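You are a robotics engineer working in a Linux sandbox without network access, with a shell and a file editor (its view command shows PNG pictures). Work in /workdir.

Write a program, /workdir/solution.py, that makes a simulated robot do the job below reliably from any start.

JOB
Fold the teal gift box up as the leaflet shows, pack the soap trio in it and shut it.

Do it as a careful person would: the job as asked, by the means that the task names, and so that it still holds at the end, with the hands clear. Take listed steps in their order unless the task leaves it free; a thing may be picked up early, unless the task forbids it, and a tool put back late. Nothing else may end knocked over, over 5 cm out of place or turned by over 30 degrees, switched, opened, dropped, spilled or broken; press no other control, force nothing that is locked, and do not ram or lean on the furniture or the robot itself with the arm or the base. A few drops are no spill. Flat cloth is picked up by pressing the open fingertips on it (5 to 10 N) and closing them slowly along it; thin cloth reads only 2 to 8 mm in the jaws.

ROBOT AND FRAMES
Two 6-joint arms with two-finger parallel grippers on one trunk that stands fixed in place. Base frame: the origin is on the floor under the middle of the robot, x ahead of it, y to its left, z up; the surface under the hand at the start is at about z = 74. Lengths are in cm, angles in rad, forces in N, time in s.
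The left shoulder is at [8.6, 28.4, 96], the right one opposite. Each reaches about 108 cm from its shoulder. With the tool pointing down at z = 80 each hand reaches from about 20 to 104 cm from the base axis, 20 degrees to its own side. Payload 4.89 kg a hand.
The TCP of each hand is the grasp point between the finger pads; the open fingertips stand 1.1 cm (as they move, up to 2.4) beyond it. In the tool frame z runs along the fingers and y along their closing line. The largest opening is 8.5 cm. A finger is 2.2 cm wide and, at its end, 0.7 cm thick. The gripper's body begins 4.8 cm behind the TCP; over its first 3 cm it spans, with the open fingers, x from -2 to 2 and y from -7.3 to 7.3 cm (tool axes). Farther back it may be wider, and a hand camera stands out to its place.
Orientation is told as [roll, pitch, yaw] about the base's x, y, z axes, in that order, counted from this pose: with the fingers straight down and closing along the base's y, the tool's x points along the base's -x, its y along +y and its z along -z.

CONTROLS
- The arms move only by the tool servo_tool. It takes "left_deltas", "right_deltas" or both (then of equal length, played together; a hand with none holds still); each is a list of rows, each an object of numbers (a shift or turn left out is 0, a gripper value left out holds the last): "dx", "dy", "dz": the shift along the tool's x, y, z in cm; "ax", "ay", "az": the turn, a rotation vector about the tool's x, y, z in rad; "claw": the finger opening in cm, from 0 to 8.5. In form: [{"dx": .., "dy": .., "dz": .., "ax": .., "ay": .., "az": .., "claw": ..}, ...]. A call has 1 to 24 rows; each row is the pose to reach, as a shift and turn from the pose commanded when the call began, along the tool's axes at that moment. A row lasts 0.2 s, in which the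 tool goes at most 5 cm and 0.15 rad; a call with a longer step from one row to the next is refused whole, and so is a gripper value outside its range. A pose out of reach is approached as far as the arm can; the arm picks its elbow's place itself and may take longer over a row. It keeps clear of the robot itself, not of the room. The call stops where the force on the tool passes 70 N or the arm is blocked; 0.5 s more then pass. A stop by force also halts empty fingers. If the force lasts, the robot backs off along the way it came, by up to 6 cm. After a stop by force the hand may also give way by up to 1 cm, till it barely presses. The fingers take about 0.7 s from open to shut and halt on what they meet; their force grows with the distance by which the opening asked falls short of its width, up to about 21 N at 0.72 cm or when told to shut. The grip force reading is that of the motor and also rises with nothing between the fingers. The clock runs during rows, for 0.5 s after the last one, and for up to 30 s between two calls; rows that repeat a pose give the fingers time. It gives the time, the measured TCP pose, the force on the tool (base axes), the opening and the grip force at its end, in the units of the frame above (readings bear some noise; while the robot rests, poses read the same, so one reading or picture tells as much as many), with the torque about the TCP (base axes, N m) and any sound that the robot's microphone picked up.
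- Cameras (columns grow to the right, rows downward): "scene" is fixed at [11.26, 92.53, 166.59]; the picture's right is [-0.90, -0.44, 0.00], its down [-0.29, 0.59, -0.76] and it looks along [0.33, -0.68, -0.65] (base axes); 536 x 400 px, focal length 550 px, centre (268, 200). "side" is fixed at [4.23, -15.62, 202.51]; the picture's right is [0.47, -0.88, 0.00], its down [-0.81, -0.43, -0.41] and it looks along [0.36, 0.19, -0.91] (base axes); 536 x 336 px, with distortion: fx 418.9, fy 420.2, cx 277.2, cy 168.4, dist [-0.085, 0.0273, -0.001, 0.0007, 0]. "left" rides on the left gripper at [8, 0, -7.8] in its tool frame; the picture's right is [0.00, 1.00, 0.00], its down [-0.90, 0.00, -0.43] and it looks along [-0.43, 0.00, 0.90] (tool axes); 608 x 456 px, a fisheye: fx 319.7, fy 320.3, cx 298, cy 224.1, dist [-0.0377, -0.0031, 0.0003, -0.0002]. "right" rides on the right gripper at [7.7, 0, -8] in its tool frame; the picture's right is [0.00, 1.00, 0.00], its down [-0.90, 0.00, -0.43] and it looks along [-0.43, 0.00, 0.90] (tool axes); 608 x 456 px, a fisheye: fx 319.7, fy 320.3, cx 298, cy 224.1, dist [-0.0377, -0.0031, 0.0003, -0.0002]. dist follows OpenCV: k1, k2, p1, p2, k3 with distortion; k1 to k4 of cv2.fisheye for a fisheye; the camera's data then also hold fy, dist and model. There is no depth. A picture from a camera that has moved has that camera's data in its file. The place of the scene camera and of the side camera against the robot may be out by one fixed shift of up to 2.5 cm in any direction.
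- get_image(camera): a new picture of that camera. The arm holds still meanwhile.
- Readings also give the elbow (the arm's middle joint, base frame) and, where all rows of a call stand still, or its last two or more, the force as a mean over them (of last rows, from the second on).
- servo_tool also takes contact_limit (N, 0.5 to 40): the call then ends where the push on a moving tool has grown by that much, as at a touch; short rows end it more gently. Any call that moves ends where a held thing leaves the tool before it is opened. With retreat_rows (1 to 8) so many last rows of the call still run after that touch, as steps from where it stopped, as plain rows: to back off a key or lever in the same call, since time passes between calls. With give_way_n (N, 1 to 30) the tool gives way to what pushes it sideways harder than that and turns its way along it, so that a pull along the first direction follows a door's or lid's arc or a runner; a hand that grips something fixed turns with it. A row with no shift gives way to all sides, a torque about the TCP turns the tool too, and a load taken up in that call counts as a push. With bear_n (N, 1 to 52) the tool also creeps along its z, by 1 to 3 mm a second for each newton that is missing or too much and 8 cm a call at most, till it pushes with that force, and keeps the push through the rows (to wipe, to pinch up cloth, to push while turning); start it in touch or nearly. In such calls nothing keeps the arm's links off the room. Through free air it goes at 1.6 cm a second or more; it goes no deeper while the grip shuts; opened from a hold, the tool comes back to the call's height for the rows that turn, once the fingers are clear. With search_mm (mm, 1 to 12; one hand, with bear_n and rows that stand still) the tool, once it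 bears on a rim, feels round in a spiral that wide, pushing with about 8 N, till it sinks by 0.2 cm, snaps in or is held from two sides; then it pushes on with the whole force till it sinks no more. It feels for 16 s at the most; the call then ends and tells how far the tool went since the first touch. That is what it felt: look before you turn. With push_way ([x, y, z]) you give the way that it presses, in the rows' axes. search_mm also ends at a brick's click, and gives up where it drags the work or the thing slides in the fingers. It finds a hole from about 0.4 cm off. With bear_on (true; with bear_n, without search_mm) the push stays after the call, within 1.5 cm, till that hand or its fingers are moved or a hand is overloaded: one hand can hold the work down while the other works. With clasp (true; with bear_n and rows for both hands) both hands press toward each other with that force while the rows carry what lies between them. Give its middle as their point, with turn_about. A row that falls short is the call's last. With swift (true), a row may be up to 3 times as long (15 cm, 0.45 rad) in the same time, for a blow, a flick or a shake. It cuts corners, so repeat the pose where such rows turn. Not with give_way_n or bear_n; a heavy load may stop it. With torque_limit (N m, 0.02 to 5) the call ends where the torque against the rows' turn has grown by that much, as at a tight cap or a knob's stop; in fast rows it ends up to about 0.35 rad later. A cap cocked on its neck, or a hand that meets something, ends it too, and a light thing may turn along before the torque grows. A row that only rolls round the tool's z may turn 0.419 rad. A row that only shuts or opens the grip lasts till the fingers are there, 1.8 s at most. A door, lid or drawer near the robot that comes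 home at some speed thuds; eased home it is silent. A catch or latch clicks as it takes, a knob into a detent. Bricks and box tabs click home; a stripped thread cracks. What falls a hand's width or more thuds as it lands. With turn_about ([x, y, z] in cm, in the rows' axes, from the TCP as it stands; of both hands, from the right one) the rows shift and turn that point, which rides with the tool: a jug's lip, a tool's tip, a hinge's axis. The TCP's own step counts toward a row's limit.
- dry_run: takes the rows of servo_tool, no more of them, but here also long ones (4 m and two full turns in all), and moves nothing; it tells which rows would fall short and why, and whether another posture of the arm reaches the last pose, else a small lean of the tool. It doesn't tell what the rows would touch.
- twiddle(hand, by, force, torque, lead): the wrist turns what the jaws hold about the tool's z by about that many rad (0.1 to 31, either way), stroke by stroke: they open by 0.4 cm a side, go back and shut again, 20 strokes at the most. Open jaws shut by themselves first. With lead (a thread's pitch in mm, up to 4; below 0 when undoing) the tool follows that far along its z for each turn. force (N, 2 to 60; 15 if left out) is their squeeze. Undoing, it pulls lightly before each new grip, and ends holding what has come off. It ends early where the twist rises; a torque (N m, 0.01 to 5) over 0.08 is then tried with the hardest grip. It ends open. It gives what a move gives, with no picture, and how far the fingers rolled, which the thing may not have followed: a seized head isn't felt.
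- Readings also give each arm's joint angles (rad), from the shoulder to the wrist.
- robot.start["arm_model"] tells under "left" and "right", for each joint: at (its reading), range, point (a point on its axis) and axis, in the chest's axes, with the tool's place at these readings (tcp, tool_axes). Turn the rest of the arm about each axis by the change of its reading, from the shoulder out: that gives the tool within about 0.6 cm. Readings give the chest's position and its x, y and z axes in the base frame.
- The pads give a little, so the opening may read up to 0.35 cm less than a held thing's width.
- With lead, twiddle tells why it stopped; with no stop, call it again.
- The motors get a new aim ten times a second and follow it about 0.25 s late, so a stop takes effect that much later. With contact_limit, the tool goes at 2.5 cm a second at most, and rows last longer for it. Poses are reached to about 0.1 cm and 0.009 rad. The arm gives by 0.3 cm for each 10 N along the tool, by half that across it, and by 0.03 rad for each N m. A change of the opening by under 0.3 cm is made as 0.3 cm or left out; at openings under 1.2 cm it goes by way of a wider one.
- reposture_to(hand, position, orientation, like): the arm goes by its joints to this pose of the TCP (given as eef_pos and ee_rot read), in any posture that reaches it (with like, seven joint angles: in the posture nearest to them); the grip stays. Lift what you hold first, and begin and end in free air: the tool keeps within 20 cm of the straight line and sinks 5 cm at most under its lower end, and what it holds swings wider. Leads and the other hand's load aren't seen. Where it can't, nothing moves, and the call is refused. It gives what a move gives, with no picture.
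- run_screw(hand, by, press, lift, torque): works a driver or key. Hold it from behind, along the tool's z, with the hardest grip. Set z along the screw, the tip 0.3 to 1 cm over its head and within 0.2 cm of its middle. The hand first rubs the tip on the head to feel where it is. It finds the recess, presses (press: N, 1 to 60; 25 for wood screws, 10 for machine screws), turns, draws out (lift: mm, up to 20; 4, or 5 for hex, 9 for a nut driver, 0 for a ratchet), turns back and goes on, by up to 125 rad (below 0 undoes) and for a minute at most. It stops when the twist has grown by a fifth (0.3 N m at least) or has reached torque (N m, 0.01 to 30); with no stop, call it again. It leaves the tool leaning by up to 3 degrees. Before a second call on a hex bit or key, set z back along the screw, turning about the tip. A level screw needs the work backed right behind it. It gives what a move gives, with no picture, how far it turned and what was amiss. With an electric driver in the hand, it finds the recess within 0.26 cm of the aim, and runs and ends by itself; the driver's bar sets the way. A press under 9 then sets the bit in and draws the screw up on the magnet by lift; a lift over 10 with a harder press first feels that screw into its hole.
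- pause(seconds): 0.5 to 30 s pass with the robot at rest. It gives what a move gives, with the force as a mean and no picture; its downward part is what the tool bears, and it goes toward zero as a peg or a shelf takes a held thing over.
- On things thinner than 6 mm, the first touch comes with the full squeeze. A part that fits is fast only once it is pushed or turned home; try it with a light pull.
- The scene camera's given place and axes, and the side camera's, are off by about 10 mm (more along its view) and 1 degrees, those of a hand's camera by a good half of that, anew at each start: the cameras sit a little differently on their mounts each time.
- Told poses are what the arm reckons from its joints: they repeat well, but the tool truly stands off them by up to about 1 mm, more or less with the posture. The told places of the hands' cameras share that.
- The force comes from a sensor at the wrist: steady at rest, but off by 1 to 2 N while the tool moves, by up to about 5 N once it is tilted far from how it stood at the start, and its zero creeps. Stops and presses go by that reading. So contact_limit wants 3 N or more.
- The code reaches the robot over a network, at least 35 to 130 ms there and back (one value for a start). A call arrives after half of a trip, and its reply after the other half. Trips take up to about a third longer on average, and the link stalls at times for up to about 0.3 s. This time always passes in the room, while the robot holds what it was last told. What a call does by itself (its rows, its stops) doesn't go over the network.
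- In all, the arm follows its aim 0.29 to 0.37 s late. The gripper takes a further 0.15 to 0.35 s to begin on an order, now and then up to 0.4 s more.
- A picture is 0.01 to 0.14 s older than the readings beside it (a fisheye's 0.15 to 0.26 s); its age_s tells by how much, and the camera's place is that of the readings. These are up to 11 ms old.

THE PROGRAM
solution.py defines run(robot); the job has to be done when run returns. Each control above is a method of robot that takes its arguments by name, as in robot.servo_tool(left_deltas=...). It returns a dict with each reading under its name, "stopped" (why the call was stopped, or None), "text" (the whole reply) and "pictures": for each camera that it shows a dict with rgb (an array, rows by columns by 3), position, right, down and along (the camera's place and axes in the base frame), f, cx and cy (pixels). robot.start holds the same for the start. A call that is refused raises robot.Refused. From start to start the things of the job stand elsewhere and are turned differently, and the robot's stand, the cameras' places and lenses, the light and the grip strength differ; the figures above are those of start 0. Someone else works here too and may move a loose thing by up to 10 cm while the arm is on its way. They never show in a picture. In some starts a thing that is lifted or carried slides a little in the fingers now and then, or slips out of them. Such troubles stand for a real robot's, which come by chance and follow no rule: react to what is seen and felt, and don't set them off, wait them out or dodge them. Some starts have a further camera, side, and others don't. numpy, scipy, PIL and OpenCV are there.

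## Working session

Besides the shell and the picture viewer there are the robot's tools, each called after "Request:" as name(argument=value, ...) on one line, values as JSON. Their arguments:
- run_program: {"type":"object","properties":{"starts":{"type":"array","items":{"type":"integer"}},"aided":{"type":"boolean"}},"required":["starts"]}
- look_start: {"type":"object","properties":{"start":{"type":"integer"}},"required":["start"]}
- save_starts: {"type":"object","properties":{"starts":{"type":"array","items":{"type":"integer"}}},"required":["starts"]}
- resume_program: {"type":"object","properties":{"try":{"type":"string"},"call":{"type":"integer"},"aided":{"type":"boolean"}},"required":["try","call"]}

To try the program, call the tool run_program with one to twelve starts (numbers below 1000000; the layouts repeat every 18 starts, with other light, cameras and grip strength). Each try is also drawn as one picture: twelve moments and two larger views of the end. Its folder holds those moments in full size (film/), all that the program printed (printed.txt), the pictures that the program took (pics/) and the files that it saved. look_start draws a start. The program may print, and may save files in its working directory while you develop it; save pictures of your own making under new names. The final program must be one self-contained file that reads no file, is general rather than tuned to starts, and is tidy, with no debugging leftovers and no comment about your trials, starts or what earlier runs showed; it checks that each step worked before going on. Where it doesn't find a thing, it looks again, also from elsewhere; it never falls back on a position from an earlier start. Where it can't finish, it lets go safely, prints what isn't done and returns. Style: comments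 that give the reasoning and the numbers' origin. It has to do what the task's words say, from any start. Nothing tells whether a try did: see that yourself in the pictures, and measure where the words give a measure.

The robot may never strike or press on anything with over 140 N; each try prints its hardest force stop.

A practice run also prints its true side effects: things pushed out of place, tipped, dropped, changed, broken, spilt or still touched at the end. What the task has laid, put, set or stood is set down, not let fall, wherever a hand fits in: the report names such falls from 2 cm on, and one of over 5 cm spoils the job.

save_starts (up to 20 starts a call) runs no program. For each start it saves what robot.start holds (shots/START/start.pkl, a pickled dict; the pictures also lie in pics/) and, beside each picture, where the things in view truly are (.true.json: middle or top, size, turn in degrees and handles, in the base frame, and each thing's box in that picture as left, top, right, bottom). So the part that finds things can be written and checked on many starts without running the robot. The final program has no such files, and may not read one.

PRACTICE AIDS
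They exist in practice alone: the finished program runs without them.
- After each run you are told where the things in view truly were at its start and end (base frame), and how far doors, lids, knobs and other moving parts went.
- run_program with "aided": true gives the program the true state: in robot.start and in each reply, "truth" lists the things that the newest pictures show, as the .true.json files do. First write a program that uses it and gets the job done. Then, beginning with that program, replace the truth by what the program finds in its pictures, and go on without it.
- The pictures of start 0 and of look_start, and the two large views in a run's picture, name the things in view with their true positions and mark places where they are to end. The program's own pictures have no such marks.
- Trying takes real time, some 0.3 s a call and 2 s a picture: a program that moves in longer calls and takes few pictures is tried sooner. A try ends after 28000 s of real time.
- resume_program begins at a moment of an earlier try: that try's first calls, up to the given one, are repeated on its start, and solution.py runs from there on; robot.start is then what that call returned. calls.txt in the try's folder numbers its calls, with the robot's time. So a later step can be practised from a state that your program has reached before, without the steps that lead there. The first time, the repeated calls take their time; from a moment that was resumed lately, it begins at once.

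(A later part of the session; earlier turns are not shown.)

```bash
cd /workdir; ./mk.py final; awk 'length>100' solution.py; wc -l solution.py; cp -r src src_v6; cp solution.py final_084.py; cat src/c_see.py
```

```text
1538 solution.py
# ---------------------------------------------------------------------------------------------
# Seeing

TEAL = 0.16     # half of the card's share of green, see View


def sample(image, pixels):
    pixels = np.float32(pixels)
    flat = pixels.reshape(-1, 2)
    rows = np.resize(flat, (len(flat) // 1000 + 1, 1000, 2))    # remap takes no very long rows
    values = cv2.remap(image, rows, None, cv2.INTER_LINEAR)
    return values.ravel()[:len(flat)].reshape(pixels.shape[:-1])


def colour_cast(picture):
    """How light and camera tint grey. The dark quarter at a picture's foot is the grey gripper."""
    row, column = round(picture['cy']), round(picture['cx'])
    foot = np.float32(picture['rgb'][row + 140:, column - 200:column + 200]).reshape(-1, 3)
    grey = foot[foot.sum(1) <= np.percentile(foot.sum(1), 25)].mean(0)
    return grey / grey[1]


class View:
    """A picture of a hand camera, sorted by colour. mount is that camera's error of place."""

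    def __init__(self, picture, cast, mount):
        self.picture, self.mount = picture, mount
        self.told_axes = np.column_stack([picture[k] for k in ('right', 'down', 'along')])
        r, g, b = cv2.split(cv2.GaussianBlur(np.float32(picture['rgb'] / cast), (0, 0), 0.7))
        warm = (r - b > 0.25 * r + 8) & (g > b + 0.3 * (r - b)) & (r > 0.9 * g)
        # Green beyond a mix of red and blue. The mix is chosen so that the wood comes out as zero,
        # like grey, black and brown; teal then lies far above zero and the soap's pink far below.
        mix = np.median((g - b)[warm] / (r - b)[warm]) if warm.mean() > 0.02 else 0.75
        self.green = g - mix * r - (1 - mix) * b
        self.share = self.green / (np.maximum(r, g) + 12)
        self.teal = self.share > TEAL
        self.wood = warm & (abs(self.share) < 0.1)
        self.vote = np.float32(self.teal) - self.wood
        # Nothing can be told beyond the fisheye's circle, nor behind the hand's own shut fingers,
        # which are whatever is neither card nor wood in a wedge at the foot of the picture.
        row, column = np.indices(g.shape)
        row, column = row - picture['cy'], abs(column - picture['cx'])
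        wedge = (row > 25) & ((column < 85) | (row > 70 + 0.5 * column))
        fingers = cv2.morphologyEx(np.uint8(wedge & ~self.teal & ~self.wood), cv2.MORPH_OPEN,
                                   np.ones((9, 9)))
        self.clear = np.float32((cv2.dilate(fingers, np.ones((9, 9))) == 0)
                                & (np.hypot(row, column) < 315))

    @property
    def eye(self):
        return self.picture['position'] + self.told_axes @ self.mount[:3]

    def project(self, points):
        p = self.picture
        seen = (points - self.eye) @ self.told_axes @ turn(self.mount[3:], 1)
        radius = np.hypot(seen[..., 0], seen[..., 1]) + 1e-9
        angle = np.arctan2(radius, seen[..., 2]).clip(0, 1.5)
        scale = angle * np.polyval([*reversed(p['dist']), 1], angle ** 2) / radius
        return seen[..., :2] * scale[..., None] * (p['f'], p['fy']) + (p['cx'], p['cy'])


class Edges:
    """The rim points of the model at which a view should show teal ending."""

    def __init__(self, view, state):
        folded, eye, panel = fold(state), view.eye, BLANK.rim_panel
        middle = placed(folded, panel, BLANK.rim)
        outward = np.einsum('nij,nj->ni', folded[0][panel], BLANK.outward)
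        distance = np.linalg.norm(eye - middle, axis=1)
        sight = (eye - middle) / distance[:, None]
        facing = (sight * folded[0][panel, :, 2]).sum(1)
        side = np.where(facing < 0, -1, 1)[:, None]
        normal = side * folded[0][panel, :, 2]      # of the face that the camera sees
        # That face's teal ends against the background, or at a brown cut edge that is turned to
        # the camera. Card that lies behind such an edge has its teal end at the edge's far side.
        near, far = middle + MID * normal, middle - MID * normal
        in_sight = first_hit(folded, eye, near - 0.2 * outward) > 1 - 0.1 / distance
        beyond = outward - (outward * sight).sum(1)[:, None] * sight
        beyond /= np.linalg.norm(beyond, axis=1)[:, None] + 1e-9
        behind = first_hit(folded, eye, middle + 0.45 * beyond)
        brown = BLANK.cut & ((sight * outward).sum(1) > 0.4)
        use = np.concatenate([in_sight & (np.isinf(behind) | brown) & (abs(facing) > 0.12),
                              in_sight & brown & np.isfinite(behind) & (behind > 1)])
        points = np.vstack([near, far])[use]
        away = np.vstack([beyond, -beyond])[use]
        along = np.tile(np.cross(normal, outward), (2, 1))[use]
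        rim = np.vstack([BLANK.rim + side * MID * Z, BLANK.rim - side * MID * Z])[use]
        pixels = view.project(points)
        tangent = view.project(points + 0.1 * along) - pixels
        across = tangent[:, ::-1] * (1, -1) / (np.linalg.norm(tangent, axis=1)[:, None] + 1e-9)
        across *= np.sign((across * (view.project(points + 0.1 * away) - pixels)).sum(1))[:, None]
        clear = np.minimum(*[sample(view.clear, pixels + k * across) for k in (-4, 4)]) > 0.9
        self.view, self.pixels, self.across = view, pixels[clear], across[clear]
        self.panel, self.rim = np.tile(panel, 2)[use][clear], rim[clear]

    def find(self, reach):
        """Looks for the end of teal within reach pixels of each point; tells where it found one."""
        steps = np.arange(-reach - 2, reach + 2.25, 0.5)
        line = self.pixels[:, None] + steps[:, None] * self.across[:, None]
        green, share = sample(self.view.green, line), sample(self.view.share, line)
        # A shadow's edge darkens the teal, but leaves its share of the colour as it is.
        inner, outer = share[:, :-8], np.minimum(share[:, 8:], share[:, 6:-2])
        drop, steps = green[:, 3:-5] - green[:, 5:-3], steps[4:-4]
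        slope = ((inner > TEAL) & (outer < 0.6 * inner)) * drop.clip(0)
        best = np.argmax(slope / (1 + (steps / reach) ** 2), axis=1)
        near = (abs(steps - steps[best, None]) <= 1) * drop.clip(1e-3) ** 2
        self.offset = (near * steps).sum(1) / near.sum(1)
        self.found = slope.any(1)
        return self.found

    def misfit(self, folded):
        shift = self.view.project(placed(folded, self.panel, self.rim)) - self.pixels
        return ((shift * self.across).sum(1) - self.offset)[self.found]


POSE = ('x', 'y', 'yaw')


def refine(views, state, free=(), reaches=(8, 4, 2, 2), mounts=()):
    """Fits the pose, the free creases and the given camera mounts to the edges in the views."""
    keys, state = POSE + tuple(free), dict(state)
    start = np.concatenate([[state[k] for k in keys], np.zeros(6 * len(mounts))])
    values = np.concatenate([start[:len(keys)], *mounts])
    # What each number may be off by; the task gives about 0.6 cm and 0.6 degrees for the mounts.
    spread = np.array([3, 3, 6] + [5] * len(free) + [0.6] * 6 * len(mounts))

    def adopt(values):
        state.update(zip(keys, values))
        for mount, part in zip(mounts, values[len(keys):].reshape(-1, 6)):
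            mount[:] = part

    def misfit(values):
        adopt(values)
        folded = fold(state)
        return np.concatenate([e.misfit(folded) for e in edges] + [(values - start) / spread / 2])

    for reach in reaches:
        edges = [Edges(view, state) for view in views]
        for e in edges:
            e.find(reach)
        values = least_squares(misfit, values, loss='cauchy', f_scale=reach / 4, x_scale=spread,
                               max_nfev=8).x
        adopt(values)
    # A fit may arrive at a crease's angle the long way round.
    return {**state, **{name: wrap(state[name] - 90) + 90 for name in free}}


def agreement(views, state):
    """The share of the model's edges that the pictures bear out within two pixels."""
    found = np.concatenate([Edges(view, state).find(2) for view in views])
    return found.sum() / (len(found) + 5)


def search(views, state, span, swing):
    """The pose within span cm and swing degrees that lays the most of the model on teal."""
    shape = placed(fold({**state, 'x': 0, 'y': 0, 'yaw': 0}), BLANK.inside_panel, BLANK.inside)
    best = vec(*[state[k] for k in POSE])
    for span, swing, step in ((span, swing, 2.0), (2, 8, 0.5)):
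        offsets = np.arange(-span, span + 0.1, step)
        places = np.array([(best[0] + dx, best[1] + dy, 0) for dx in offsets for dy in offsets])
        # Only places are tried that have no bare wood under the middle of the floor.
        middle = sum(sample(v.vote, v.project(places + TABLE * Z)) for v in views)
        places = places[middle >= min(0.5, middle.max())]
        trials = []
        for yaw in best[2] + np.arange(-swing, swing + 0.1, 4 * step):
            points = places[:, None] + shape @ turn(Z, yaw).T
            votes = sum(sample(v.vote, v.project(points)).sum(1) for v in views)
            top = votes >= votes.max() - 0.5
            trials.append((votes.max(), *places[top, :2].mean(0), yaw))
        trials = np.array(trials)
        best = trials[trials[:, 0] >= trials[:, 0].max() - 0.5][0, 1:]
    return {**state, **dict(zip(POSE, best))}


def evidence(views, state):
    """Edges of the model that the pictures show, less most of those that they do not."""
    found = np.concatenate([Edges(view, state).find(2) for view in views])
    return found.sum() - 0.7 * (~found).sum()


# The angles at which a crease can come to rest: about 0.6 of the farthest that it can be bent.
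RESTS = {'front': (0, 105), 'back': (0, 105), 'ear': (-40, 113), 'lid': (-48, 93),
         'tuck': (-24, 113), 'wing': (-12, 113), 'outer': (0, 70), 'inner': (0, 90)}


def sweep(views, state, creases, free):
    """Tries creases at all their angles, since a fit keeps to the edges that it starts near."""
    for _ in range(2):
        before = state
        for name in creases:
            angles = np.arange(*RESTS[name.split()[-1]], 4.0)
            trials = [state] + [{**state, name: angle} for angle in angles]
            state = max(trials, key=lambda trial: evidence(views, trial) + 3 * (trial is trials[0]))
        if state is before:
            break
        state = refine(views, state, free, (4, 2, 2))
    return state


def estimate(views, state, expected, loose):
    """The box's state after a step, which may have reached the expected angles or done nothing."""
    free = [name for name in NAMES if name in loose]
    bent = [name for name in NAMES if name in expected and name.split()[-1] in RESTS]
    guesses = [{**state, **expected}, state][:1 + bool(expected)]
    fits = [refine(views, guess, free) for guess in guesses]
    if max(agreement(views, fit) for fit in fits) < 0.8:    # it may have been moved, by up to 10 cm
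        fits += [refine(views, search(views, guess, 14, 40), free, (16, 8, 4, 2))
                 for guess in guesses]
    fits = sorted(fits, key=lambda fit: evidence(views, fit))[-2:]
    fits = [sweep(views, fit, bent, free) for fit in fits]
    return max(fits, key=lambda fit: evidence(views, fit))


def soap_corners(x, y, yaw, z=TABLE):
    corners = np.array([(a, b, c) for a in (-0.5, 0.5) for b in (-0.5, 0.5) for c in (0, 1)])
    return (corners * SOAP) @ turn(Z, yaw).T + (x, y, z)


def find_soap(view, z=TABLE):
    """The soap trio, lying at height z, as (x, y, yaw, overlap with its outline), or None."""
    # The ribbon joins the pink and the lilac bar to one patch; its hull is the trio's outline.
    # Their share of green is about -0.15, and they tint the wood beside them by up to -0.07.
    patches = []
    for level in (-0.11, -0.08):
        pink = cv2.morphologyEx(np.uint8(view.share < level), cv2.MORPH_CLOSE, np.ones((5, 5)))
        contours = cv2.findContours(pink, cv2.RETR_EXTERNAL, cv2.CHAIN_APPROX_NONE)[0]
        patches += sorted(contours, key=cv2.contourArea)[-3:]
    grid = np.mgrid[-60:61, -70:71, :1].reshape(3, -1).T + vec(*view.eye[:2], z + SOAP[2] / 2)
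    grid_pixels = np.float32(view.project(grid))
    best = None
    for patch in patches:
        hull = np.float32(cv2.convexHull(patch))
        mask = cv2.fillConvexPoly(np.zeros(pink.shape, np.float32), np.int32(hull), 1)
        covered = grid[sample(mask, grid_pixels) > 0.5, :2]
        if not 30 < len(covered) < 250:     # square cm; the trio's top has 68
            continue
        axis = np.linalg.eigh(np.cov(covered.T))[1][:, 1]
        guess = vec(*covered.mean(0), math.degrees(math.atan2(axis[1], axis[0])))

        def mismatch(pose):
            corners = soap_corners(*pose, z)
            corners += 0.04 * (corners.mean(0) - corners)       # the bars' edges are rounded
            points = np.linspace(corners[:4], corners[4:], 5).reshape(-1, 3)
            outline = cv2.convexHull(np.float32(view.project(points)))
            common = cv2.intersectConvexConvex(outline, hull)[0]
            return -common / (cv2.contourArea(outline) + cv2.contourArea(hull) - common)

        simplex = guess + np.vstack([np.zeros(3), np.diag([0.7, 0.7, 5])])
        fit = minimize(mismatch, guess, method='Nelder-Mead',
                       options={'initial_simplex': simplex, 'xatol': 0.02, 'fatol': 1e-3})
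        if -fit.fun > (best[3] if best else 0.55):
            best = (*fit.x, -fit.fun)
    return best


def table_span(views, state, soap, y):
    """From where to where in x the table is bare across the lid's width about y.

    It begins at the table's front edge and ends at the leaflet's foot."""
    xs = np.arange(5, 130, 0.5)
    grid = np.stack(np.broadcast_arrays(xs, y + np.arange(-10, 11, 2.0)[:, None], TABLE), -1)
    bare = sum(sample(np.float32(v.wood), v.project(grid)) for v in views) > 0.5
    folded = fold(state)
    for view in views:      # what the box covers or hides counts as table
        hidden = np.isfinite(first_hit(folded, view.eye, grid.reshape(-1, 3) + 0.1 * Z))
        bare |= hidden.reshape(bare.shape) & (view is views[0])
    if soap:
        bare |= np.hypot(grid[..., 0] - soap[0], grid[..., 1] - soap[1]) < 8
    # Gaps under 2.5 cm are grain, slots and shadows.
    bare = cv2.morphologyEx(np.uint8(bare), cv2.MORPH_CLOSE, np.ones((1, 5))) > 0
    middle = np.searchsorted(xs, state['x'] + 4)
    near = [xs[:middle][~row[:middle]].max(initial=xs[0]) for row in bare]
    far = [xs[middle:][~row[middle:]].min(initial=xs[-1]) for row in bare]
    return np.median(near), np.percentile(far, 20)
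```

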